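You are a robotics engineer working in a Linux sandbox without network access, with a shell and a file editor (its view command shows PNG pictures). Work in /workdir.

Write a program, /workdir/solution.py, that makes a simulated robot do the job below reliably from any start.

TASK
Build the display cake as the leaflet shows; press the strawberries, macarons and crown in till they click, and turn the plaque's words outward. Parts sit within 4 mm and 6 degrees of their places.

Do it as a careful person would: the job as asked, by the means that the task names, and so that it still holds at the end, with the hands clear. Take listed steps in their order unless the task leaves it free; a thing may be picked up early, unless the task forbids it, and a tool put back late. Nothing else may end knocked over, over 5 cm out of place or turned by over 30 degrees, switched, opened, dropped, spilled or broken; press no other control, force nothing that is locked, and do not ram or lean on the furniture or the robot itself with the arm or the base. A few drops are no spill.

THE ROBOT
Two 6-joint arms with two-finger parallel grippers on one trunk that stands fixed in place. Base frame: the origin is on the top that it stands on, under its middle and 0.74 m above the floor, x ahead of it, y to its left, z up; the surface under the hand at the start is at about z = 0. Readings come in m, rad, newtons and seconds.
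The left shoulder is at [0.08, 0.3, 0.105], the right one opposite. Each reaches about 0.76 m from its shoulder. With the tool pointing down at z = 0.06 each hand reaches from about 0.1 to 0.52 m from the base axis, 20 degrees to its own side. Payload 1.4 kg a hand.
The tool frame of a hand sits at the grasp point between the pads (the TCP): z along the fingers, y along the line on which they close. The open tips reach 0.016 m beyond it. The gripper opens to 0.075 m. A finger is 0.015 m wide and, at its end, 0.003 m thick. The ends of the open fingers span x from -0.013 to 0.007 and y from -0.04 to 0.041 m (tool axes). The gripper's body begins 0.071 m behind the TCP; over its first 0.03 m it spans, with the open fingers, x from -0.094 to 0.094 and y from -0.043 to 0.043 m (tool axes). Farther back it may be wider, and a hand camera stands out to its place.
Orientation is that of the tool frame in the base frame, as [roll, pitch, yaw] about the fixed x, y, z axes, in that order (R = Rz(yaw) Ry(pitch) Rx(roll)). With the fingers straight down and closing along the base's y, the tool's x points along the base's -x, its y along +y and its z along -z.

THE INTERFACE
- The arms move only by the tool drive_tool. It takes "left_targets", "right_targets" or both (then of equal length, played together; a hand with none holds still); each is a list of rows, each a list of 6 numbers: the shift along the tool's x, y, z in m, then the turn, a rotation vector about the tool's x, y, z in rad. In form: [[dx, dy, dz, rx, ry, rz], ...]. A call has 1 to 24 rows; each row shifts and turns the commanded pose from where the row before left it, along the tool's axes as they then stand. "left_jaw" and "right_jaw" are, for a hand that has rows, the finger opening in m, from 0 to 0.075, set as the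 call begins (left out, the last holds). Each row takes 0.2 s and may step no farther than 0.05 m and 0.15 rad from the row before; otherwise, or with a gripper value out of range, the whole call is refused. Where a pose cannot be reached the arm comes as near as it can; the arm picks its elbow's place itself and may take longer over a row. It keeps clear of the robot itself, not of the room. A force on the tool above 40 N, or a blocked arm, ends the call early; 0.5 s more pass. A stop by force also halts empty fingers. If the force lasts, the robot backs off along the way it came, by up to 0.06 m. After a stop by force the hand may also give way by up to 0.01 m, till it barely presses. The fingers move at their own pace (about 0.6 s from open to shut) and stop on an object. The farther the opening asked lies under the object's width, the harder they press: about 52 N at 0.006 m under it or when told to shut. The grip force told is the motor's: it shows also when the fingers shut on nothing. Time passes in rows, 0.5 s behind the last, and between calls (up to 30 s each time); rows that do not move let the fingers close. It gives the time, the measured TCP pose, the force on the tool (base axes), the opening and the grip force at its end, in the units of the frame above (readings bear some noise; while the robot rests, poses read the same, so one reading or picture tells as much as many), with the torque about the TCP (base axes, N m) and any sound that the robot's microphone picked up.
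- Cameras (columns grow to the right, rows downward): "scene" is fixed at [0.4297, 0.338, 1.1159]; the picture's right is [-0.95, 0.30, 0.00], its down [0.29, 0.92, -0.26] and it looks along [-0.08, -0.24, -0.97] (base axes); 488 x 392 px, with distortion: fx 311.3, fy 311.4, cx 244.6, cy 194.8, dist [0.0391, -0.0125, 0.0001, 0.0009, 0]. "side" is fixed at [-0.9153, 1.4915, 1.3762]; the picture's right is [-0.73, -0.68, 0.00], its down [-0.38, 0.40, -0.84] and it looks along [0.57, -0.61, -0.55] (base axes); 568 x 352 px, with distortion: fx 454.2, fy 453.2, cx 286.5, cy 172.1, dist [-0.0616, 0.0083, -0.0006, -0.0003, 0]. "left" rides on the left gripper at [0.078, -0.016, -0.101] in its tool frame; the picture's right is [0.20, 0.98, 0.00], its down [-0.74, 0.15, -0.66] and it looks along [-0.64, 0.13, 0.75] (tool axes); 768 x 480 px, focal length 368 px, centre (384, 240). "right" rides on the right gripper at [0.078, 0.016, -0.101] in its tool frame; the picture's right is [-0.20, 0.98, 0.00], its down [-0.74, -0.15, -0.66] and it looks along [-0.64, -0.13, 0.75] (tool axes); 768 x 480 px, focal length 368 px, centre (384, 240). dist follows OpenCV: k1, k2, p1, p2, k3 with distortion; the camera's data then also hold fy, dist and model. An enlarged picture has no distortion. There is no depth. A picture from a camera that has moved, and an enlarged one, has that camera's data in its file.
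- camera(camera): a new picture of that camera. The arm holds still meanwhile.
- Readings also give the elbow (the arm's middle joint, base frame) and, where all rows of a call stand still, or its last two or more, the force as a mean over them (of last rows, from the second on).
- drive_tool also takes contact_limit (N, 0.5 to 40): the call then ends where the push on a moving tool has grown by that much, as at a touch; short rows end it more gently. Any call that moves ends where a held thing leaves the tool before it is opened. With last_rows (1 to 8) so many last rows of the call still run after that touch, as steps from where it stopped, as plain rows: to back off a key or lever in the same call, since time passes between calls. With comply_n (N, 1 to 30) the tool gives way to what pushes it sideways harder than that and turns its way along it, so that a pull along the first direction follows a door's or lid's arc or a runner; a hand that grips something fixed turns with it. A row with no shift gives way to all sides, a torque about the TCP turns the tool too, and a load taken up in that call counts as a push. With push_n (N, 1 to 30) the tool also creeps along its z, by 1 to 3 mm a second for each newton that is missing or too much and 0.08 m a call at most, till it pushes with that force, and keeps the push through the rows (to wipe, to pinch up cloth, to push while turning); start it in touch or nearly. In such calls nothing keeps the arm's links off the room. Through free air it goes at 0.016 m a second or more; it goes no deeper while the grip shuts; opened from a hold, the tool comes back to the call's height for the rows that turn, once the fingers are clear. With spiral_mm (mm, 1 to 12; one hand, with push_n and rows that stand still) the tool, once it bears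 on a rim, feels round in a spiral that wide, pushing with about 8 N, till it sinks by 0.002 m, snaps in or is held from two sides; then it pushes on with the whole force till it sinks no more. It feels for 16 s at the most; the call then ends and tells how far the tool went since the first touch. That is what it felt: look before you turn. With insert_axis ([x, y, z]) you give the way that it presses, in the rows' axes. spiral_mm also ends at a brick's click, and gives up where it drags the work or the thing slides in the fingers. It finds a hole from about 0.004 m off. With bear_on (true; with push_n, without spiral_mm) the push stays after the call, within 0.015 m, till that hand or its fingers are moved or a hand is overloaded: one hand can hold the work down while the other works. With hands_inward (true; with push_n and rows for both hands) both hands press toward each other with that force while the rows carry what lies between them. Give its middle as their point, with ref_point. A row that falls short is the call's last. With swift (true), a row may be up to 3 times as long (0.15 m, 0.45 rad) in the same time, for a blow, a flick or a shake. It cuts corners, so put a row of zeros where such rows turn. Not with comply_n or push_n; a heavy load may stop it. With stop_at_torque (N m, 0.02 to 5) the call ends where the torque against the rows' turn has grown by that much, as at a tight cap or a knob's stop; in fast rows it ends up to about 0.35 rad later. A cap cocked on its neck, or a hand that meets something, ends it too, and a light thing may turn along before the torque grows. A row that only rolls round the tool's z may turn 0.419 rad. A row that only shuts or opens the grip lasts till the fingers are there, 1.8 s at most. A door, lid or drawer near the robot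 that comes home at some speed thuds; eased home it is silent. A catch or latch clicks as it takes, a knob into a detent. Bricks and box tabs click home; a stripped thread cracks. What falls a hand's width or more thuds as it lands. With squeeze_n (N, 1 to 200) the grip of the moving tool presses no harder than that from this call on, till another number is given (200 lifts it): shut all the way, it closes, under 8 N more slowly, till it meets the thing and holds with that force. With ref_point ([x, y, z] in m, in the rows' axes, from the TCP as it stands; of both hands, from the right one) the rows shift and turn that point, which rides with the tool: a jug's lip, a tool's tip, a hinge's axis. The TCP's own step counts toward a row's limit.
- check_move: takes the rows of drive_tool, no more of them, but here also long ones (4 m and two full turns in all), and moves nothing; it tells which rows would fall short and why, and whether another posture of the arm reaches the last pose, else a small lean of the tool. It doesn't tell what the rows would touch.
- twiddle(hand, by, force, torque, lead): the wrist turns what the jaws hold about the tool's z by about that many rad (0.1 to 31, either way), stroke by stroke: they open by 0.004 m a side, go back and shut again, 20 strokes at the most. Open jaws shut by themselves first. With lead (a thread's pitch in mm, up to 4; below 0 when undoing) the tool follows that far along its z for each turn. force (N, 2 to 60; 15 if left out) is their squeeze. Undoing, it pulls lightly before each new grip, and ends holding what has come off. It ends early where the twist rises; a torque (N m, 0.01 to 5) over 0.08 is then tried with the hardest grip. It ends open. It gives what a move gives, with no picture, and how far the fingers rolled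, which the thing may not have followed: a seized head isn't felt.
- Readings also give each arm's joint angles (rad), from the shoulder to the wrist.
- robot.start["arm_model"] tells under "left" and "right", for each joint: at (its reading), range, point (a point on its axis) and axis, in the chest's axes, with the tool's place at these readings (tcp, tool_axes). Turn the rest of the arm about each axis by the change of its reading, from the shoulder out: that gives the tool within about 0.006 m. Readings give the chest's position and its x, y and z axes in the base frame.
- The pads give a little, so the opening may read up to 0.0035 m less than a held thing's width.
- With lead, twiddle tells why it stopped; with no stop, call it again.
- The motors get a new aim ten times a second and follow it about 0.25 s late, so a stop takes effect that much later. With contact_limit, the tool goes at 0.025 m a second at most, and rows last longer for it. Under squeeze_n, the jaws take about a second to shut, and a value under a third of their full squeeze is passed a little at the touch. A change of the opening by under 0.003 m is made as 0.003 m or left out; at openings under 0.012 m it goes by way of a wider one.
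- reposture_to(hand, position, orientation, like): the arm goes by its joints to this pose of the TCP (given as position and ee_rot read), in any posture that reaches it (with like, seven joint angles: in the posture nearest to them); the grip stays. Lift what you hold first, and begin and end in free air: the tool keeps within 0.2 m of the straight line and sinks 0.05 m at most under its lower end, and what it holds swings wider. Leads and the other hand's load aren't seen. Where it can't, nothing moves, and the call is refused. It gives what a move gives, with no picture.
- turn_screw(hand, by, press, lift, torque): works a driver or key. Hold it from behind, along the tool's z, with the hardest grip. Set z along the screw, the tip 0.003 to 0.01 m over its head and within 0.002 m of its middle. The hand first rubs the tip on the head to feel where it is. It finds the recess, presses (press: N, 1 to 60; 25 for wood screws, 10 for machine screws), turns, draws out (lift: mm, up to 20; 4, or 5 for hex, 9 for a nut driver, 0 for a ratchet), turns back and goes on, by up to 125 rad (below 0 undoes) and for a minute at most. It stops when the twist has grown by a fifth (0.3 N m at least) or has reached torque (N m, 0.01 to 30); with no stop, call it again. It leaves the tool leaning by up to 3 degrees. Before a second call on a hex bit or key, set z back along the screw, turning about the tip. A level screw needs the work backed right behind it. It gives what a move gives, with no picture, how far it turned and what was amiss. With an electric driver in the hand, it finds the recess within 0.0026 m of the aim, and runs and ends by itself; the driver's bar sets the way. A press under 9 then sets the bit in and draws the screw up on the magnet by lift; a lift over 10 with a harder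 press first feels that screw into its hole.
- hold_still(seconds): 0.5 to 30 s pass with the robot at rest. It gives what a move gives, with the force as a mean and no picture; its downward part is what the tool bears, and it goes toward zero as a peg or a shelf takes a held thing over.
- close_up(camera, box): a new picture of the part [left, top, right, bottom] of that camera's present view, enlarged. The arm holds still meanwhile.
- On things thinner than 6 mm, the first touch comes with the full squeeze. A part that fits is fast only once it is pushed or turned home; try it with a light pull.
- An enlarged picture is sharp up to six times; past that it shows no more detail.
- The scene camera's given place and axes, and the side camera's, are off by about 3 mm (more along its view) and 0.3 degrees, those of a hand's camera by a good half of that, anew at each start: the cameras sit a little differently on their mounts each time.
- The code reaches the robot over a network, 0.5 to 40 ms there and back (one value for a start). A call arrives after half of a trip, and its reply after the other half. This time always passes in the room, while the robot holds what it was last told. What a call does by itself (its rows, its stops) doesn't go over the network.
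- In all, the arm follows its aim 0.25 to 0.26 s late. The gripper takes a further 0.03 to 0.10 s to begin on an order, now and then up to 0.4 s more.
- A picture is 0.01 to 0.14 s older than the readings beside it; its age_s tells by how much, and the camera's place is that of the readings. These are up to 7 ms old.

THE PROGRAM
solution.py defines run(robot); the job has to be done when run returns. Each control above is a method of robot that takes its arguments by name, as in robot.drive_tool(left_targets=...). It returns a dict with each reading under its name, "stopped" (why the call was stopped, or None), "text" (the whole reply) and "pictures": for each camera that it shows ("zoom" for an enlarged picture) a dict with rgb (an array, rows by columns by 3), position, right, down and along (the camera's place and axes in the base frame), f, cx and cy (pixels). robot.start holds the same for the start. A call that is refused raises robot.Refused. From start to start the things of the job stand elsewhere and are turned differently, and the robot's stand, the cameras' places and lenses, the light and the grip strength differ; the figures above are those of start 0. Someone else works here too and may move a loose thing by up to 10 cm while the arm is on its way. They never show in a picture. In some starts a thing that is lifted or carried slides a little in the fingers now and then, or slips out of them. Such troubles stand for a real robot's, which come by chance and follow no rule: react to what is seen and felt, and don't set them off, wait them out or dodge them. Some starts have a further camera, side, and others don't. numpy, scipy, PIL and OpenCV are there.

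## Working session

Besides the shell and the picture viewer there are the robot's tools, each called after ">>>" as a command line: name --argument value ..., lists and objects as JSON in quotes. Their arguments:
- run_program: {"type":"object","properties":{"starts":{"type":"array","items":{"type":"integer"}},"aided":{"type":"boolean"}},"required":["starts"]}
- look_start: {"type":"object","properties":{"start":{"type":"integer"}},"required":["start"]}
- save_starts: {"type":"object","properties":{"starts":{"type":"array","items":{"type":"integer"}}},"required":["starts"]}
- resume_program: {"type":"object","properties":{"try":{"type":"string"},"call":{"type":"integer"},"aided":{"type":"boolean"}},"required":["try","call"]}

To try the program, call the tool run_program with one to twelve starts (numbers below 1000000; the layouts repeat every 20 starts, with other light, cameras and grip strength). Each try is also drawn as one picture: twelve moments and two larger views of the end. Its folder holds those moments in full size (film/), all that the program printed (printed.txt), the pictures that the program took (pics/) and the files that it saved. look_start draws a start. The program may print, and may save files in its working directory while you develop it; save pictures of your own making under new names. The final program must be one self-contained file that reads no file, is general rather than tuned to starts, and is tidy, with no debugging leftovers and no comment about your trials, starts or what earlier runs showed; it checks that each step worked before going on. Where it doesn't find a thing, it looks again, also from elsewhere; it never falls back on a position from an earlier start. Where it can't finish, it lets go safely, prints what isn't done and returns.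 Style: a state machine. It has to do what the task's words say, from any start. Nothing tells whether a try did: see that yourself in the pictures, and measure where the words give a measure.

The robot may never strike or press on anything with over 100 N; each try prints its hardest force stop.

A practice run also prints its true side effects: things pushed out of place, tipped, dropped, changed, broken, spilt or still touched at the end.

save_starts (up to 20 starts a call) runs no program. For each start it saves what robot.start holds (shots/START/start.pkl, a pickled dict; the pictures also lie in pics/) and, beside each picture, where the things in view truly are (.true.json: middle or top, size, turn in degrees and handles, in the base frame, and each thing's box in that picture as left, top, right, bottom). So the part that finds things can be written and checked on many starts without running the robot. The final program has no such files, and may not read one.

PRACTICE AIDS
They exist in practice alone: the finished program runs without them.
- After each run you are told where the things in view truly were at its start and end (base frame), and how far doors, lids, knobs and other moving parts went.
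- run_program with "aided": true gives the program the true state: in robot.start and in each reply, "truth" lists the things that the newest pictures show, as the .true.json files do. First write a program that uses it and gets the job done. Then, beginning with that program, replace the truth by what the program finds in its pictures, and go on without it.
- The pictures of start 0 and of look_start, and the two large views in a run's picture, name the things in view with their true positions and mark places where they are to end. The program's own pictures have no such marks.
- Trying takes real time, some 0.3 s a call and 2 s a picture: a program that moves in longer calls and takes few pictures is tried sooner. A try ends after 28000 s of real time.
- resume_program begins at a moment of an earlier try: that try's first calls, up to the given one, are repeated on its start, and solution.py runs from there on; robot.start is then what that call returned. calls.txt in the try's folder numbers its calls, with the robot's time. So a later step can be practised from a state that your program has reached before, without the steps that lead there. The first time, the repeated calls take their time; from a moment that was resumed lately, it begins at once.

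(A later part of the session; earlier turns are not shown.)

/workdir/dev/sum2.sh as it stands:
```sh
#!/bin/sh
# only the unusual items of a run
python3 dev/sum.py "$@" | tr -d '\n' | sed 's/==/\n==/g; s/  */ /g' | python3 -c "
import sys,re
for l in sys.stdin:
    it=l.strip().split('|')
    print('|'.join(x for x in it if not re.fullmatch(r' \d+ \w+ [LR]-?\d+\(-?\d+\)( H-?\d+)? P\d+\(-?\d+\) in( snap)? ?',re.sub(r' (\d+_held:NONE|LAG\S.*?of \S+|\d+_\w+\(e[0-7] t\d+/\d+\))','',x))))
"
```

>>> run_program --starts '[34,35,36,37,38,39,20,21]' --aided true

```text
start 34: the program ran to its end; ended at 1114 s after 1112 calls; force stops 0; side effects: none; picture: runs/026_start34/film.png
truly, at the start (base frame, m): display cake middle [0.293, -0.06, 0.039], turned -86.0 degrees; cake pillar middle [0.446, -0.358, 0.046], turned 179.0 degrees; cake pillar middle [0.436, -0.282, 0.046], turned 31.0 degrees; cake pillar middle [0.436, -0.466, 0.046], turned 102.0 degrees; cake pillar middle [0.397, -0.523, 0.009], turned 7.0 degrees; upper tier middle [0.301, -0.29, 0.051], turned 121.0 degrees; model candle middle [0.362, -0.454, 0.039], turned -84.0 degrees; model candle middle [0.302, -0.413, 0.039], turned -84.0 degrees; model candle middle [0.267, -0.464, 0.039], turned -84.0 degrees; greeting plaque middle [0.229, 0.271, 0.03], turned -84.0 degrees; model strawberry middle [0.245, 0.425, 0.014], turned -40.0 degrees; model macaron middle [0.425, 0.362, 0.025], turned 55.0 degrees; model strawberry middle [0.221, 0.122, 0.023], turned -25.0 degrees; model macaron middle [0.444, 0.269, 0.023], turned -135.0 degrees; model strawberry middle [0.129, 0.194, 0.015], turned 60.0 degrees; model macaron middle [0.291, 0.119, 0.025], turned 95.0 degrees
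truly, at the end (base frame, m): display cake middle [0.293, -0.06, 0.039], turned -85.0 degrees; cake pillar middle [0.347, -0.082, 0.104], turned -172.0 degrees; cake pillar middle [0.295, -0.086, 0.104], turned 47.0 degrees; cake pillar middle [0.342, -0.03, 0.104], turned 130.0 degrees; cake pillar middle [0.291, -0.035, 0.104], turned 102.0 degrees; upper tier middle [0.319, -0.058, 0.172], turned 93.0 degrees; model candle middle [0.293, -0.034, 0.213], turned -54.0 degrees; model candle middle [0.346, -0.082, 0.213], turned -32.0 degrees; model candle middle [0.344, -0.031, 0.213], turned -52.0 degrees; model candle middle [0.295, -0.084, 0.213], turned -36.0 degrees; greeting plaque middle [0.177, -0.069, 0.028], turned -86.0 degrees; model strawberry middle [0.377, -0.108, 0.091], turned -59.0 degrees; model macaron middle [0.313, 0.019, 0.084], turned -30.0 degrees; model strawberry middle [0.269, -0.117, 0.091], turned 150.0 degrees; model macaron middle [0.396, -0.052, 0.084], turned 126.0 degrees; model strawberry middle [0.369, 0.0, 0.091], turned 75.0 degrees
The cake is built.

start 35: the program ran to its end; ended at 914 s after 1024 calls; force stops 0; side effects: none; picture: runs/026_start35/film.png
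truly, at the start (base frame, m): display cake middle [0.32, 0.004, 0.039], turned -96.0 degrees; cake pillar middle [0.388, -0.342, 0.046], turned -157.0 degrees; cake pillar middle [0.275, -0.42, 0.036], turned 168.0 degrees; cake pillar middle [0.396, -0.278, 0.046], turned -121.0 degrees; cake pillar middle [0.478, -0.204, 0.036], turned 85.0 degrees; upper tier middle [0.223, -0.222, 0.051], turned 75.0 degrees; model candle middle [0.34, -0.336, 0.039], turned -93.0 degrees; model candle middle [0.298, -0.381, 0.039], turned -93.0 degrees; model candle middle [0.246, -0.331, 0.039], turned -93.0 degrees; model candle middle [0.203, -0.376, 0.039], turned -93.0 degrees; greeting plaque middle [0.274, 0.356, 0.03], turned -93.0 degrees; model strawberry middle [0.287, 0.476, 0.013], turned 124.0 degrees; model macaron middle [0.428, 0.451, 0.013], turned 20.0 degrees; model strawberry middle [0.24, 0.218, 0.024], turned 178.0 degrees; model macaron middle [0.383, 0.358, 0.023], turned -137.0 degrees; model strawberry middle [0.316, 0.244, 0.023], turned -13.0 degrees
truly, at the end (base frame, m): display cake middle [0.32, 0.004, 0.039], turned -96.0 degrees; cake pillar middle [0.368, -0.028, 0.104], turned -132.0 degrees; cake pillar middle [0.324, 0.029, 0.104], turned -140.0 degrees; cake pillar middle [0.317, -0.022, 0.104], turned -139.0 degrees; cake pillar middle [0.374, 0.023, 0.104], turned 89.0 degrees; upper tier middle [0.345, 0.001, 0.172], turned 173.0 degrees; model candle middle [0.323, 0.029, 0.213], turned -57.0 degrees; model candle middle [0.373, 0.023, 0.213], turned -48.0 degrees; model candle middle [0.368, -0.027, 0.213], turned -91.0 degrees; model candle middle [0.317, -0.021, 0.213], turned 28.0 degrees; greeting plaque middle [0.205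, 0.017, 0.028], turned -96.0 degrees; model strawberry middle [0.406, 0.049, 0.091], turned 157.0 degrees; model macaron middle [0.337, -0.076, 0.084], turned -109.0 degrees; model strawberry middle [0.394, -0.06, 0.091], turned 91.0 degrees; model macaron middle [0.422, -0.008, 0.084], turned 84.0 degrees; model strawberry middle [0.286, -0.047, 0.091], turned -27.0 degrees
The cake is built.

start 36: the program ran to its end; ended at 1020 s after 1092 calls; force stops 0; side effects: none; picture: runs/026_start36/film.png
truly, at the start (base frame, m): display cake middle [0.327, 0.028, 0.039], turned -84.0 degrees; cake pillar middle [0.513, -0.311, 0.046], turned -167.0 degrees; cake pillar middle [0.335, -0.318, 0.046], turned -147.0 degrees; cake pillar middle [0.456, -0.293, 0.046], turned -32.0 degrees; cake pillar middle [0.433, -0.367, 0.046], turned -65.0 degrees; upper tier middle [0.323, -0.193, 0.051], turned -116.0 degrees; model candle middle [0.397, -0.327, 0.039], turned -87.0 degrees; model candle middle [0.36, -0.376, 0.039], turned -87.0 degrees; greeting plaque middle [0.255, 0.354, 0.03], turned -87.0 degrees; model strawberry middle [0.165, 0.246, 0.013], turned -95.0 degrees; model macaron middle [0.418, 0.463, 0.013], turned 71.0 degrees; model strawberry middle [0.286, 0.491, 0.013], turned 70.0 degrees; model macaron middle [0.345, 0.195, 0.025], turned 110.0 degrees; model strawberry middle [0.295, 0.316, 0.024], turned 21.0 degrees; model macaron middle [0.418, 0.308, 0.023], turned -46.0 degrees; model strawberry middle [0.319, 0.416, 0.023], turned -90.0 degrees
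truly, at the end (base frame, m): display cake middle [0.327, 0.028, 0.039], turned -84.0 degrees; cake pillar middle [0.375, 0.059, 0.104], turned -152.0 degrees; cake pillar middle [0.325, 0.053, 0.104], turned -132.0 degrees; cake pillar middle [0.381, 0.008, 0.104], turned -29.0 degrees; cake pillar middle [0.33, 0.003, 0.104], turned -58.0 degrees; upper tier middle [0.352, 0.03, 0.172], turned -173.0 degrees; model candle middle [0.374, 0.059, 0.213], turned -32.0 degrees; model candle middle [0.38, 0.008, 0.213], turned -38.0 degrees; model candle middle [0.324, 0.053, 0.213], turned -47.0 degrees; model candle middle [0.33, 0.002, 0.213], turned -46.0 degrees; greeting plaque middle [0.212, 0.017, 0.028], turned -85.0 degrees; model strawberry middle [0.413, -0.017, 0.091], turned -72.0 degrees; model macaron middle [0.276, 0.023, 0.084], turned -128.0 degrees; model strawberry middle [0.304, -0.029, 0.091], turned 143.0 degrees; model macaron middle [0.361, -0.046, 0.084], turned -178.0 degrees; model strawberry middle [0.293, 0.08, 0.091], turned 127.0 degrees
The cake is built.

start 37: the program ran to its end; ended at 1080 s after 1179 calls; force stops 0; side effects: none; picture: runs/026_start37/film.png
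truly, at the start (base frame, m): display cake middle [0.298, -0.087, 0.039], turned -92.0 degrees; cake pillar middle [0.369, -0.362, 0.046], turned 61.0 degrees; cake pillar middle [0.294, -0.52, 0.036], turned -140.0 degrees; cake pillar middle [0.358, -0.556, 0.009], turned 2.0 degrees; cake pillar middle [0.371, -0.27, 0.046], turned -164.0 degrees; upper tier middle [0.208, -0.311, 0.051], turned 124.0 degrees; model candle middle [0.324, -0.437, 0.039], turned -95.0 degrees; greeting plaque middle [0.279, 0.257, 0.03], turned -95.0 degrees; model strawberry middle [0.317, 0.387, 0.013], turned 112.0 degrees; model macaron middle [0.415, 0.346, 0.015], turned 171.0 degrees; model strawberry middle [0.318, 0.19, 0.024], turned -154.0 degrees; model macaron middle [0.411, 0.222, 0.023], turned 49.0 degrees; model strawberry middle [0.251, 0.327, 0.024], turned 175.0 degrees; model macaron middle [0.447, 0.162, 0.027], turned -95.0 degrees; model strawberry middle [0.118, 0.127, 0.014], turned 25.0 degrees; model macaron middle [0.324, 0.099, 0.025], turned 163.0 degrees
truly, at the end (base frame, m): display cake middle [0.299, -0.084, 0.039], turned -91.0 degrees; cake pillar middle [0.349, -0.111, 0.104], turned 57.0 degrees; cake pillar middle [0.299, -0.059, 0.104], turned -26.0 degrees; cake pillar middle [0.298, -0.11, 0.104], turned -91.0 degrees; upper tier middle [0.324, -0.085, 0.172], turned 88.0 degrees; model candle middle [0.3, -0.058, 0.213], turned -48.0 degrees; model candle middle [0.348, -0.111, 0.213], turned -32.0 degrees; model candle middle [0.35, -0.06, 0.213], turned -45.0 degrees; model candle middle [0.297, -0.11, 0.213], turned -48.0 degrees; greeting plaque middle [0.182, -0.082, 0.028], turned -91.0 degrees; model strawberry middle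 [0.269, -0.138, 0.091], turned 134.0 degrees; model macaron middle [0.402, -0.085, 0.084], turned 48.0 degrees; model strawberry middle [0.38, -0.031, 0.091], turned -45.0 degrees; model macaron middle [0.324, -0.162, 0.084], turned -54.0 degrees; model strawberry middle [0.378, -0.14, 0.091], turned 95.0 degrees; model macaron middle [0.248, -0.084, 0.084], turned -171.0 degrees
The cake is built.

start 38: the program ran to its end; ended at 1004 s after 1064 calls; force stops 0; side effects: none; picture: runs/026_start38/film.png
truly, at the start (base frame, m): display cake middle [0.365, -0.012, 0.039], turned -84.0 degrees; cake pillar middle [0.593, -0.319, 0.01], turned -70.0 degrees; cake pillar middle [0.492, -0.304, 0.046], turned 14.0 degrees; cake pillar middle [0.5, -0.477, 0.009], turned -164.0 degrees; cake pillar middle [0.461, -0.348, 0.046], turned 16.0 degrees; upper tier middle [0.351, -0.26, 0.051], turned -84.0 degrees; model candle middle [0.421, -0.356, 0.039], turned -84.0 degrees; model candle middle [0.386, -0.407, 0.039], turned -84.0 degrees; model candle middle [0.327, -0.366, 0.039], turned -84.0 degrees; model candle middle [0.292, -0.417, 0.039], turned -84.0 degrees; greeting plaque middle [0.25, 0.318, 0.03], turned -84.0 degrees; model strawberry middle [0.286, 0.272, 0.024], turned 107.0 degrees; model macaron middle [0.359, 0.396, 0.025], turned -165.0 degrees; model strawberry middle [0.174, 0.214, 0.013], turned -7.0 degrees; model macaron middle [0.426, 0.318, 0.027], turned -84.0 degrees; model strawberry middle [0.353, 0.247, 0.034], turned -84.0 degrees
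truly, at the end (base frame, m): display cake middle [0.365, -0.012, 0.039], turned -84.0 degrees; cake pillar middle [0.414, 0.019, 0.104], turned -99.0 degrees; cake pillar middle [0.368, -0.037, 0.104], turned 102.0 degrees; cake pillar middle [0.363, 0.013, 0.104], turned -52.0 degrees; cake pillar middle [0.419, -0.032, 0.104], turned 94.0 degrees; upper tier middle [0.39, -0.008, 0.172], turned 7.0 degrees; model candle middle [0.359, 0.012, 0.213], turned -46.0 degrees; model candle middle [0.413, 0.02, 0.213], turned -36.0 degrees; model candle middle [0.419, -0.03, 0.213], turned -38.0 degrees; model candle middle [0.368, -0.037, 0.213], turned -35.0 degrees; greeting plaque middle [0.25, -0.024, 0.028], turned -84.0 degrees; model strawberry middle [0.342, -0.069, 0.091], turned 156.0 degrees; model macaron middle [0.468, -0.002, 0.084], turned -146.0 degrees; model strawberry middle [0.439, 0.05, 0.091], turned 151.0 degrees; model macaron middle [0.314, -0.017, 0.084], turned -142.0 degrees; model strawberry middle [0.331, 0.039, 0.091], turned -75.0 degrees
The cake is built.

start 39: the program ran to its end; ended at 1093 s after 1106 calls; force stops 0; side effects: none; picture: runs/026_start39/film.png
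truly, at the start (base frame, m): display cake middle [0.25, -0.039, 0.039], turned -90.0 degrees; cake pillar middle [0.407, -0.349, 0.019], turned -152.0 degrees; cake pillar middle [0.37, -0.5, 0.036], turned -176.0 degrees; cake pillar middle [0.395, -0.224, 0.046], turned 112.0 degrees; cake pillar middle [0.252, -0.176, 0.013], turned -39.0 degrees; upper tier middle [0.308, -0.304, 0.051], turned -92.0 degrees; model candle middle [0.364, -0.41, 0.039], turned -92.0 degrees; model candle middle [0.322, -0.455, 0.039], turned -92.0 degrees; greeting plaque middle [0.289, 0.282, 0.03], turned -92.0 degrees; model strawberry middle [0.173, 0.261, 0.013], turned 156.0 degrees; model macaron middle [0.465, 0.321, 0.027], turned -92.0 degrees; model strawberry middle [0.349, 0.25, 0.023], turned 39.0 degrees; model macaron middle [0.494, 0.251, 0.025], turned -22.0 degrees; model strawberry middle [0.303, 0.402, 0.015], turned 80.0 degrees; model macaron middle [0.461, 0.193, 0.027], turned -92.0 degrees; model strawberry middle [0.379, 0.135, 0.034], turned -92.0 degrees
truly, at the end (base frame, m): display cake middle [0.252, -0.039, 0.039], turned -89.0 degrees; cake pillar middle [0.253, -0.065, 0.104], turned 47.0 degrees; cake pillar middle [0.303, -0.013, 0.104], turned -153.0 degrees; cake pillar middle [0.304, -0.064, 0.104], turned -170.0 degrees; cake pillar middle [0.252, -0.013, 0.104], turned 161.0 degrees; upper tier middle [0.278, -0.038, 0.172], turned 2.0 degrees; model candle middle [0.304, -0.062, 0.213], turned 88.0 degrees; model candle middle [0.252, -0.013, 0.213], turned 52.0 degrees; model candle middle [0.303, -0.011, 0.213], turned 47.0 degrees; model candle middle [0.254, -0.063, 0.213], turned 60.0 degrees; greeting plaque middle [0.137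, -0.04, 0.028], turned -90.0 degrees; model strawberry middle [0.223, 0.015, 0.091], turned 180.0 degrees; model macaron middle [0.277, 0.038, 0.084], turned -119.0 degrees; model strawberry middle [0.333, -0.092, 0.091], turned 120.0 degrees; model macaron middle [0.355, -0.038, 0.084], turned -61.0 degrees; model strawberry middle [0.225, -0.094, 0.091], turned -161.0 degrees
pick: the tier isn't where it was
The cake is built.

start 20: the program ran to its end; ended at 952 s after 1003 calls; force stops 0; side effects: none; picture: runs/026_start20/film.png
truly, at the start (base frame, m): display cake middle [0.334, 0.028, 0.039], turned -97.0 degrees; cake pillar middle [0.529, -0.27, 0.009], turned 85.0 degrees; cake pillar middle [0.429, -0.25, 0.046], turned -112.0 degrees; cake pillar middle [0.391, -0.392, 0.046], turned 78.0 degrees; cake pillar middle [0.374, -0.239, 0.046], turned -36.0 degrees; upper tier middle [0.259, -0.208, 0.051], turned -57.0 degrees; model candle middle [0.362, -0.322, 0.039], turned -94.0 degrees; greeting plaque middle [0.312, 0.372, 0.03], turned -94.0 degrees; model strawberry middle [0.275, 0.383, 0.023], turned -105.0 degrees; model macaron middle [0.469, 0.374, 0.025], turned -84.0 degrees; model strawberry middle [0.21, 0.339, 0.014], turned -156.0 degrees; model macaron middle [0.39, 0.156, 0.018], turned -130.0 degrees; model strawberry middle [0.3, 0.295, 0.024], turned -151.0 degrees; model macaron middle [0.454, 0.298, 0.025], turned 102.0 degrees; model strawberry middle [0.42, 0.537, 0.014], turned 9.0 degrees; model macaron middle [0.476, 0.213, 0.027], turned -94.0 degrees
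truly, at the end (base frame, m): display cake middle [0.334, 0.028, 0.039], turned -97.0 degrees; cake pillar middle [0.388, 0.047, 0.104], turned 3.0 degrees; cake pillar middle [0.331, 0.003, 0.104], turned -125.0 degrees; cake pillar middle [0.338, 0.053, 0.104], turned 101.0 degrees; cake pillar middle [0.383, -0.003, 0.104], turned -48.0 degrees; upper tier middle [0.36, 0.026, 0.172], turned -97.0 degrees; model candle middle [0.388, 0.048, 0.213], turned -47.0 degrees; model candle middle [0.338, 0.054, 0.213], turned -58.0 degrees; model candle middle [0.383, -0.002, 0.213], turned -93.0 degrees; model candle middle [0.332, 0.004, 0.213], turned -84.0 degrees; greeting plaque middle [0.219, 0.043, 0.028], turned -97.0 degrees; model strawberry middle [0.407, -0.036, 0.091], turned 144.0 degrees; model macaron middle [0.284, 0.034, 0.084], turned 173.0 degrees; model strawberry middle [0.421, 0.072, 0.091], turned 66.0 degrees; model macaron middle [0.436, 0.015, 0.084], turned -53.0 degrees; model strawberry middle [0.313, 0.086, 0.091], turned 129.0 degrees
The cake is built.

start 21: the program ran to its end; ended at 1028 s after 1104 calls; force stops 0; side effects: none; picture: runs/026_start21/film.png
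truly, at the start (base frame, m): display cake middle [0.303, 0.026, 0.039], turned -86.0 degrees; cake pillar middle [0.446, -0.2, 0.046], turned -43.0 degrees; cake pillar middle [0.41, -0.407, 0.036], turned -113.0 degrees; cake pillar middle [0.351, -0.18, 0.046], turned 119.0 degrees; cake pillar middle [0.521, -0.374, 0.012], turned 112.0 degrees; upper tier middle [0.248, -0.232, 0.051], turned 42.0 degrees; model candle middle [0.349, -0.323, 0.039], turned -86.0 degrees; model candle middle [0.312, -0.372, 0.039], turned -86.0 degrees; model candle middle [0.254, -0.328, 0.039], turned -86.0 degrees; model candle middle [0.217, -0.378, 0.039], turned -86.0 degrees; greeting plaque middle [0.207, 0.358, 0.03], turned -86.0 degrees; model strawberry middle [0.243, 0.465, 0.013], turned -138.0 degrees; model macaron middle [0.392, 0.465, 0.015], turned -173.0 degrees; model strawberry middle [0.208, 0.466, 0.014], turned 31.0 degrees; model macaron middle [0.238, 0.189, 0.025], turned -23.0 degrees; model strawberry middle [0.277, 0.431, 0.024], turned 148.0 degrees
truly, at the end (base frame, m): display cake middle [0.304, 0.025, 0.039], turned -86.0 degrees; cake pillar middle [0.306, 0.0, 0.104], turned -35.0 degrees; cake pillar middle [0.357, 0.004, 0.104], turned -68.0 degrees; cake pillar middle [0.353, 0.055, 0.104], turned 102.0 degrees; cake pillar middle [0.302, 0.051, 0.104], turned -63.0 degrees; upper tier middle [0.33, 0.029, 0.172], turned 4.0 degrees; model candle middle [0.357, 0.005, 0.213], turned -39.0 degrees; model candle middle [0.302, 0.052, 0.213], turned -47.0 degrees; model candle middle [0.353, 0.056, 0.213], turned -75.0 degrees; model candle middle [0.307, 0.002, 0.213], turned -49.0 degrees; greeting plaque middle [0.188, 0.018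, 0.028], turned -87.0 degrees; model strawberry middle [0.38, 0.085, 0.091], turned 153.0 degrees; model macaron middle [0.406, 0.033, 0.084], turned -124.0 degrees; model strawberry middle [0.271, 0.078, 0.091], turned 45.0 degrees; model macaron middle [0.324, 0.104, 0.084], turned -60.0 degrees; model strawberry middle [0.279, -0.031, 0.091], turned 143.0 degrees
The cake is built.
```

```bash
cd /workdir; dev/sum2.sh 26 | cut -c1-1200
```

```text
== runs/026_start20survey {} | 253 st87 L60(-8) P1(-9) 022_seat(sh0.59 n118) in snap | 906 pl0 L10(-5) P18(-1) in DONE@952 !! The cake is built.
== runs/026_start21survey {} | 838 ca0 R40(-1) P16(-1) MISS in | 984 pl0 L10(-5) P18(-1) in DONE@1028 !! The cake is built.
== runs/026_start34survey {'crown': 1} resurvey {'behind': True} {'crown': 1} resurvey ('side',) {'crown': 1} | 673 pi1 R20(-0) 082_look(e8 t0/0) 083_held(e7 t1/1) P8(-0) in | 735 pi92 R-80(-11) 096_look(e9 t91/90) 097_held(e8 t91/90) H20 P9(-0) in | 958 ca0 R40(-3) 141_look(e8 t1/0) 142_held(e7 t1/0) P17(-3) 145_seat(sh0.59 n100) in | 1034 pl0 L20(-4) P18(-1) in DONE@1114 !! The cake is built.
== runs/026_start35survey {} | 166 st88 L70(-9) SET_DOWN@180 | 448 ma2 L30(-1) P4(-2) snap in | 869 pl0 L10(-5) P18(-1) 154_held:NONE in DONE@914 !! The cake is built.
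== runs/026_start36survey {} | 210 st94 L70(-8) P0(-7) 015_held(e3 t2/10) 017_held(e2 t1/8) MISS MISS MISS in PRESS@291 snap | 307 st90 L70(-10) SET_DOWN@317 | 968 pl0 L10(-5) P18(-1) in DONE@1020 !! The cake is built.
== runs/026_start37survey {} | 133 st91 L60(-6) P1(-5) MISS 011_held(e2 t0/8) MISS 013_held(e2 t1/8) in PRESS@196 snap | 464 ma6 L30(-2) SET_DOWN@481 | 997 pl0 L20(-4) P18(-1) in DONE@1080 !! The cake is built.
== runs/026_start38survey {} | 832 ca0 R40(-3) P17(-4) 133_seat(sh0.58 n86) in | 932 pl0 L10(-5) P18(-1) in DONE@1004 !! The cake is built.
== runs/026_start39survey {} | 749 ti0 R30(-1) 100_look:NONE !! pick: the tier isn't where it was | 1012 pl0 L20(-4) P18(-1) in DONE@1093 !! The cake is built.
```

```bash
cd /workdir && rm -rf src_v9 && cp -r src src_v9; ls runs/026_start37/film | tail -4; awk '/PICK/{f=1} f' runs/026_start37/story.txt | head -24 | cut -c1-170
```

```text
08_685s.png
09_809s.png
10_945s.png
11_1080s.png
[ 133] PICK left strawberry tilt 91 at [117. 117.  15.] merit -6.6 angle 60 w 30 tool tilt 31 cpu 1.7
[ 145] d004_look_strawberry q0.70 sh0.85 moved [-2.7  2.7  0.6] turned 3 TRUE err [-201.8  -62.    -8.6] tilt 89/107
[ 150]    take w 28.0 F [0.5 0.8 2.5] shift [0.1 0.  0. ] sag [ 1.3 -2.  -2.   1.8  1.9  1.8] lead [-2.5  8.9  7.5 -1.1 -7.3  0.2]
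[ 151] d005_held_strawberry w28.0 q0.66 sh0.92 moved [-0.9  0.6 -0.4] angle 60->67 side 0.4 TRUE err [-199.5  -65.6   38.7] tilt 96/107
[ 151] PLACE left seat 1 merit -5.2 angle 67 w 30 tool tilt 67 cpu 0.3
[ 156] d006_seat sh 0.80 n 161 [-0.5  1.1  0.6  5.1  7.2  6.5]
[ 156] d007_held_strawberry w28.0 q0.51 sh0.69 moved [ 0.4  0.3 -0.3] angle 67->67 side 0.6 TRUE err [1.  1.6 1. ] tilt 1/2
[ 158] d008_seat sh 0.68 n 105 [-0.6  0.7  0.2  2.7  6.6  1.1]
[ 158] d009_held_strawberry w28.0 q0.52 sh0.78 moved [-1.2 -0.8  1. ] angle 67->61 side -0.6 TRUE err [1.9 0.8 0.4] tilt 6/2
[ 165]    bear 5N 8.3, 9N 7.2, 5N 8.3
[ 165]    lower False [  2.7  -4.1   8.3 -31.2 -24.1   7.3]
[ 166] d010_seat sh 0.75 n 138 [-0.7  0.3  0.8  3.4  6.   1.2]
[ 166] d011_held_strawberry w28.0 q0.61 sh0.78 moved [ 0.1  0.3 -0.6] angle 61->61 side -0.5 TRUE err [1.7 0.6 0.6] tilt 0/8
[ 174]    bear 4N 8.7, 7N 7.0, 3N 8.2
[ 174]    lower False [  2.6  -3.1   8.2 -11.4 -17.9   4.7]
[ 176] d012_seat sh 0.80 n 137 [0.2 0.5 0.6 2.9 5.7 2.5]
[ 176] d013_held_strawberry w28.0 q0.56 sh0.79 moved [0.  0.1 0.5] angle 61->62 side -1.0 TRUE err [2.3 0.8 1. ] tilt 1/8
[ 184]    bear 4N 2.7, 6N 0.3, 4N 1.6
[ 184]    lower True [ 1.9 -1.   1.6  1.5 -5.5  2.8]
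[ 193]    bear 4N 1.6, 8N -1.2, 15N -3.2, 18N -5.6, 21N -12.0, 26N -13.2, 29N -14.8, 4N 1.5
[ 196] d014_check_strawberry True q0.57 sh0.64 [ -0.  -0.   2.  -3.   2. -48.] nominal TRUE err [-0.5  0.5 -1.5] tilt 0/0
[ 196] PRESS
[ 200] d015_seat sh 0.88 n 174 [-0.8  0.1 -0.2 -0.4  0.8  2.5]
[ 208]    >> heard: snap
```

View /workdir/runs/026_start37/film.png

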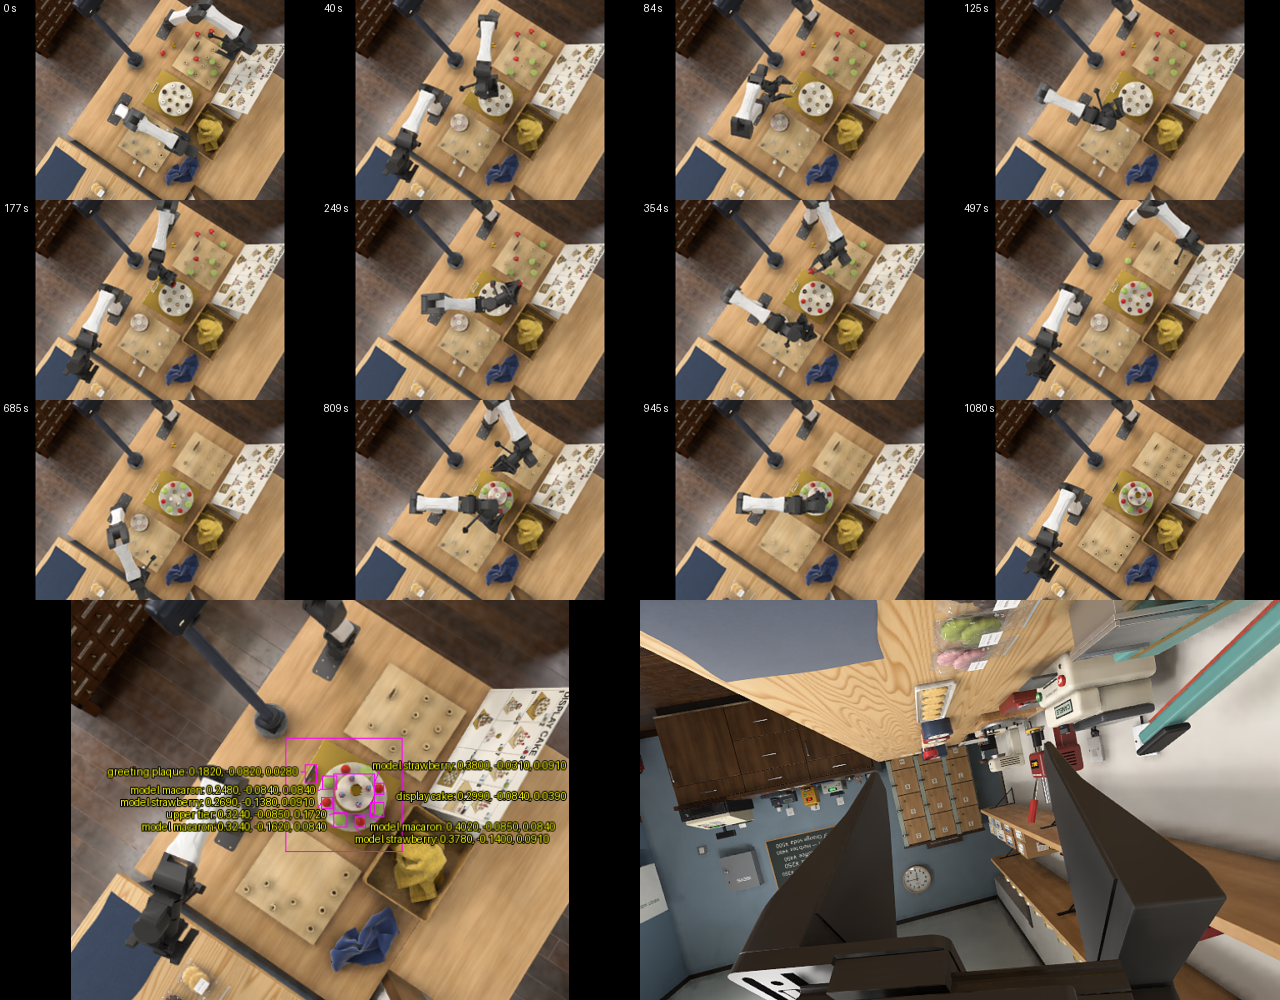

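```bash
cd /workdir && wc src/*.py && cat dev/mk.sh && cat dev/debug.py
```

```text
   220   1166   8239 src/a_geometry.py
   221   1687  11730 src/b_shapes.py
   510   3651  28699 src/c_vision.py
   278   1807  14285 src/d_world.py
   352   2154  17787 src/e_arms.py
   434   2934  24442 src/f_planning.py
   349   2244  20098 src/g_looking.py
   374   1729  16806 src/h_job.py
  2738  17372 142086 total
#!/bin/sh
cd /workdir; cat src/*.py dev/debug.py "$@" > solution.py; python3 -m py_compile solution.py


# ======== DEV ONLY
import pickle,time,traceback
np.set_printoptions(precision=1,suppress=True,linewidth=220)
DBG=dict(n=0,body=None,t0=time.time())
def mm(x): return np.round(np.asarray(x)*1000,1)
STORY=open('story.txt','w');_print=print
def say(*a): _print('[%4.0f]'%DBG['body'].reply['t'],*a,flush=True,file=STORY)
def print(*a): _print(*a,flush=True);_print(*a,flush=True,file=STORY)
def _draw(view,items,others=()):
    im=np.ascontiguousarray(np.clip(view.rgb[...,::-1],0,255)).astype('u1')
    for shape,pose in items:
        pts,n,i,o=outline(view,shape,pose,others,shape.radius<0.1,400)
        if not len(pts): continue
        px=view.project(apply(pose,pts));off,st=find_edges(view,px,n,i,o,3)
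        for p,of,s in zip(px,off,st):
            cv2.circle(im,(int(round(p[0])),int(round(p[1]))),1,(255,0,0) if s>0.15 and abs(of)<1.2 else (255,0,255),-1)
    return im
def dump(tag,view,items,extra=None):
    DBG['n']+=1;name='d%03d_%s'%(DBG['n'],tag)
    pass
    names={id(k.shape):k.name for k in KINDS};names.update({id(CAKE):'cake',id(RACKS):'racks',id(STATION):'station',id(FINGER_SHAPES[0]):'f0',id(FINGER_SHAPES[1]):'f1',id(PALM_SHAPE):'palm'})
    pickle.dump(dict(jpg=cv2.imencode('.jpg',view.rgb.astype('u1'),[cv2.IMWRITE_JPEG_QUALITY,98,cv2.IMWRITE_JPEG_SAMPLING_FACTOR,cv2.IMWRITE_JPEG_SAMPLING_FACTOR_444])[1],f=view.f,centre=view.centre,pose=view.pose,white=view.white,covered=np.packbits(view.covered),screens=[(names.get(id(s)),T) for s,T in view.screens],items=[(names.get(id(s)),T) for s,T in items],extra=extra,truth=DBG['body'].robot.last_truth,
        bodies=[(names.get(id(s)),T) for s,T in DBG['world'].bodies()],station=DBG['world'].station),open(name+'.pkl','wb'))
    return name
class Spy:
    def __init__(s,robot): s._r=robot;s.last_truth=robot.start.get('truth');s.log=open('log.txt','w')
    def __getattr__(s,k):
        f=getattr(s._r,k)
        if not callable(f) or k=='Refused': return f
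        def g(**kw):
            r=f(**kw)
            if r.get('truth'): s.last_truth=r['truth']
            if k not in('camera','close_up'):
                s.log.write('%s %s\n%s\n'%(k,{a:(len(b) if 'targets' in a else b) for a,b in kw.items()},' | '.join(l for l in r['text'].split('\n') if not any(w in l for w in('joint angles','elbow','chest','ee_rot','truth')))));s.log.flush()
            return r
        return g
_B=Body.__init__
def _binit(self,robot): _B(self,Spy(robot));DBG['body']=self
Body.__init__=_binit
_W=World.__init__
def _winit(self): _W(self);DBG['world']=self
World.__init__=_winit
_hv=Body.hand_view
def _hand_view(self,arm,points=None):
    DBG['view']=_hv(self,arm,points);return DBG['view']
Body.hand_view=_hand_view
def tilt(T): return round(float(np.degrees(angle_between(T[:3,2],UP))))
def truth_of(kind,pose):
    L=[t for t in DBG['body'].robot.last_truth or [] if kind.name in t['name']]
    if not L or 'truth' not in DBG['body'].robot.start: return ''
    c=apply(pose,kind.shape.centre-0.0025*UP*(kind is CANDLE));t=min(L,key=lambda t:np.linalg.norm(c-t['centre']))
    ck=[k for k in DBG['body'].robot.start['truth'] if 'display' in k['name']][0]
    C=DBG['cake0']@inverse(frame(rot(2,np.radians(ck['yaw']+90)),np.r_[ck['centre'][:2],0])@frame(p=[0.025,0,0]))
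    return 'TRUE err %s tilt %d/%d'%(mm(c-apply(C,t['centre'])),tilt(pose),t['tilt'])
def wrap(cls,name):
    def deco(f):
        orig=getattr(cls,name)
        setattr(cls,name,lambda self,*a,**k:f(orig,self,*a,**k))
    return deco
def wsum(w): return {k.name:w.missing(k) for k in KINDS if w.missing(k)},'cake',mm(w.cake[:2,3]),'tilts',' '.join('%s%d'%(p.kind.name[:2],tilt(p.pose)) for p in w.parts if p.loose and p.kind not in(TIER,))
@wrap(Eyes,'first_survey')
def _(o,self): o(self);DBG['cake0']=self.world.cake;say('survey',*wsum(self.world))
@wrap(Eyes,'survey')
def _(o,self,*a,**k): r=o(self,*a,**k);say('resurvey',a or k or '',*wsum(self.world));return r
@wrap(Eyes,'search')
def _(o,self,views):
    o(self,views)
    for k,v in views.items(): dump('scene_'+k,v,[(p.kind.shape,p.pose) for p in self.world.parts if not p.holder])
@wrap(Eyes,'calibrate')
def _(o,self,arm,*a): o(self,arm,*a);say('calib',arm.hand,arm.calibrated,mm(arm.errors).round(),arm.calibrate(),arm.white.round())
_rc=recognise
def recognise(*a,**k):
    DBG['s']=_rc(*a,**k);return DBG['s']
def sq(s): return '%sq%.2f sh%.2f'%('' if s else 'NONE ',s.quality,s.share)
@wrap(Eyes,'part_from_hand')
def _(o,self,arm,part):
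    prior=part.pose;r=o(self,arm,part);s=DBG['s'];k=part.kind;P=prior if s.pose is None else s.pose
    n=dump('look_'+k.name,DBG['view'],[(k.shape,P)],dict(prior=prior))
    say(n,sq(s),'moved %s turned %.0f %s'%(mm(apply(P,k.shape.centre)-apply(prior,k.shape.centre)),np.degrees(angle_between(P[:3,2],prior[:3,2])),truth_of(k,P)))
    return r
@wrap(Eyes,'part_in_hand')
def _(o,self,arm,h):
    s=o(self,arm,h);k=h.part.kind;prior=inverse(arm.tool)@h.tool@h.hold;P=prior if s.pose is None else s.pose
    n=dump(('held_' if h is arm else 'offered_')+k.name,DBG['view'],[(k.shape,P)],dict(prior=prior,tool=arm.tool,width=h.width,holder=h.tool))
    say(n,'w%.1f'%(h.width*1000),sq(s),'moved %s angle %.0f->%.0f side %s %s'%(mm(apply(P,k.shape.centre)-apply(prior,k.shape.centre)),np.degrees(hold_angle(prior)),np.degrees(hold_angle(P)),np.degrees(P[1,2]).round(1),truth_of(k,arm.tool@P)))
    return s
_fp=fit_pose
def fit_pose(views,shape,*a,**k):
    f=_fp(views,shape,*a,**k);DBG['fit']=(shape,f);return f
@wrap(Eyes,'seat_from_hand')
def _(o,self,arm,seat):
    p=o(self,arm,seat);sh,f=DBG['fit'];n=dump('seat',DBG['view'],[(sh,f.pose)])
    say(n,'sh %.2f n %d'%(f.share,f.count),mm(difference(p,self.world.cake@seat.local)));return p
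@wrap(World,'in_seat')
def _(o,self,view,seat):
    r=o(self,view,seat);s=DBG['s'];prior=self.cake@seat.local;P=prior if s.pose is None else s.pose
    n=dump('check_'+seat.kind.name,view,[(seat.kind.shape,P)],dict(prior=prior))
    say(n,r,sq(s),mm(difference(P,prior)).round(),'nominal',truth_of(seat.kind,prior));return r
@wrap(Eyes,'read_words')
def _(o,self,part):
    r=o(self,part);say(dump('words',DBG['view'],[(PLAQUE.shape,part.pose)]),r);return r
@wrap(Body,'note')
def _(o,self,reply):
    o(self,reply);extra=[l for l in reply['text'].split('\n') if 'out of reach' in l or not l.startswith(('left','right','t:','chest','stops so','truth'))]
    if DBG.get('push') is not None:
        a=DBG['push'];DBG['trace'].append('%.0fN %.1f%s'%(a.force[2],1000*(a.tool[2,3]-DBG['z0']),'*' if extra else ''))
    if extra: say('   >>',' | '.join(extra)[:200])
    return reply
@wrap(Body,'bear_down')
def _(o,self,arm,point,forces):
    DBG['push']=arm;DBG['trace']=['%.0fN %.1f'%(arm.force[2],1000*(arm.tool[2,3]-DBG['z0']))]
    r=o(self,arm,point,forces);DBG['push']=None;say('   bear',', '.join(DBG['trace']));return r
@wrap(Job,'lower')
def _(o,self,arm,tool,kind):
    DBG['z0']=tool[2,3];r=o(self,arm,tool,kind);say('   lower',r,mm(difference(arm.tool,tool)).round(1));return r
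@wrap(Job,'take')
def _(o,self,arm,part,plan):
    before=arm.tool;r=o(self,arm,part,plan);say('   take','w %.1f'%(arm.width*1000),'F',arm.force,'shift',mm(difference(arm.tool,before))[:3],'sag',mm(arm.sag),'lead',mm(arm.lead));return r
def _state(name):
    @wrap(Job,name)
    def _(o,self):
        t=time.process_time()
        if name=='press': DBG['z0']=self.seat.part.pose[2,3]+self.seat.kind.high+0.016
        r=o(self);p=self.plan
        if r in(State.PICK,State.PLACE,State.HAND_OVER):
            say(r.name,p.arm.hand,(p.part.kind.name+' tilt %d at %s'%(tilt(p.part.pose),mm(p.part.middle).round())) if r is State.PICK else '' if r is State.HAND_OVER else 'seat %d'%self.world.seats.index(self.seat),
                'merit %.1f angle %.0f w %.0f tool tilt %d'%(p.merit,np.degrees(hold_angle(p.hold)),p.width*1000,180-tilt(p.tool)),'cpu %.1f'%(time.process_time()-t))
        elif r not in(State.CHOOSE,State.INSPECT,State.CHECK): say(r.name)
        return r
for _n in State:
    if _n is not State.DONE: _state(_n.name.lower())
@wrap(Job,'choose')
def _(o,self):
    if self.body.reply['t']>1900: self.step=State.FINISH;return State.FINISH
    return o(self)
@wrap(Body,'follow')
def _(o,self,arm,path,jaw=None,leeway=0.025):
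    t=arm.touching
    try: o(self,arm,path,jaw,leeway)
    finally:
        m=(arm.tool-arm.tool_at(arm.aim))[:3,3]
        if not t and np.linalg.norm(m)>0.6*leeway: say('   LAG',arm.hand,mm(m),'of',leeway*1000,'sag',mm(arm.sag),'lead',mm(arm.lead))
```

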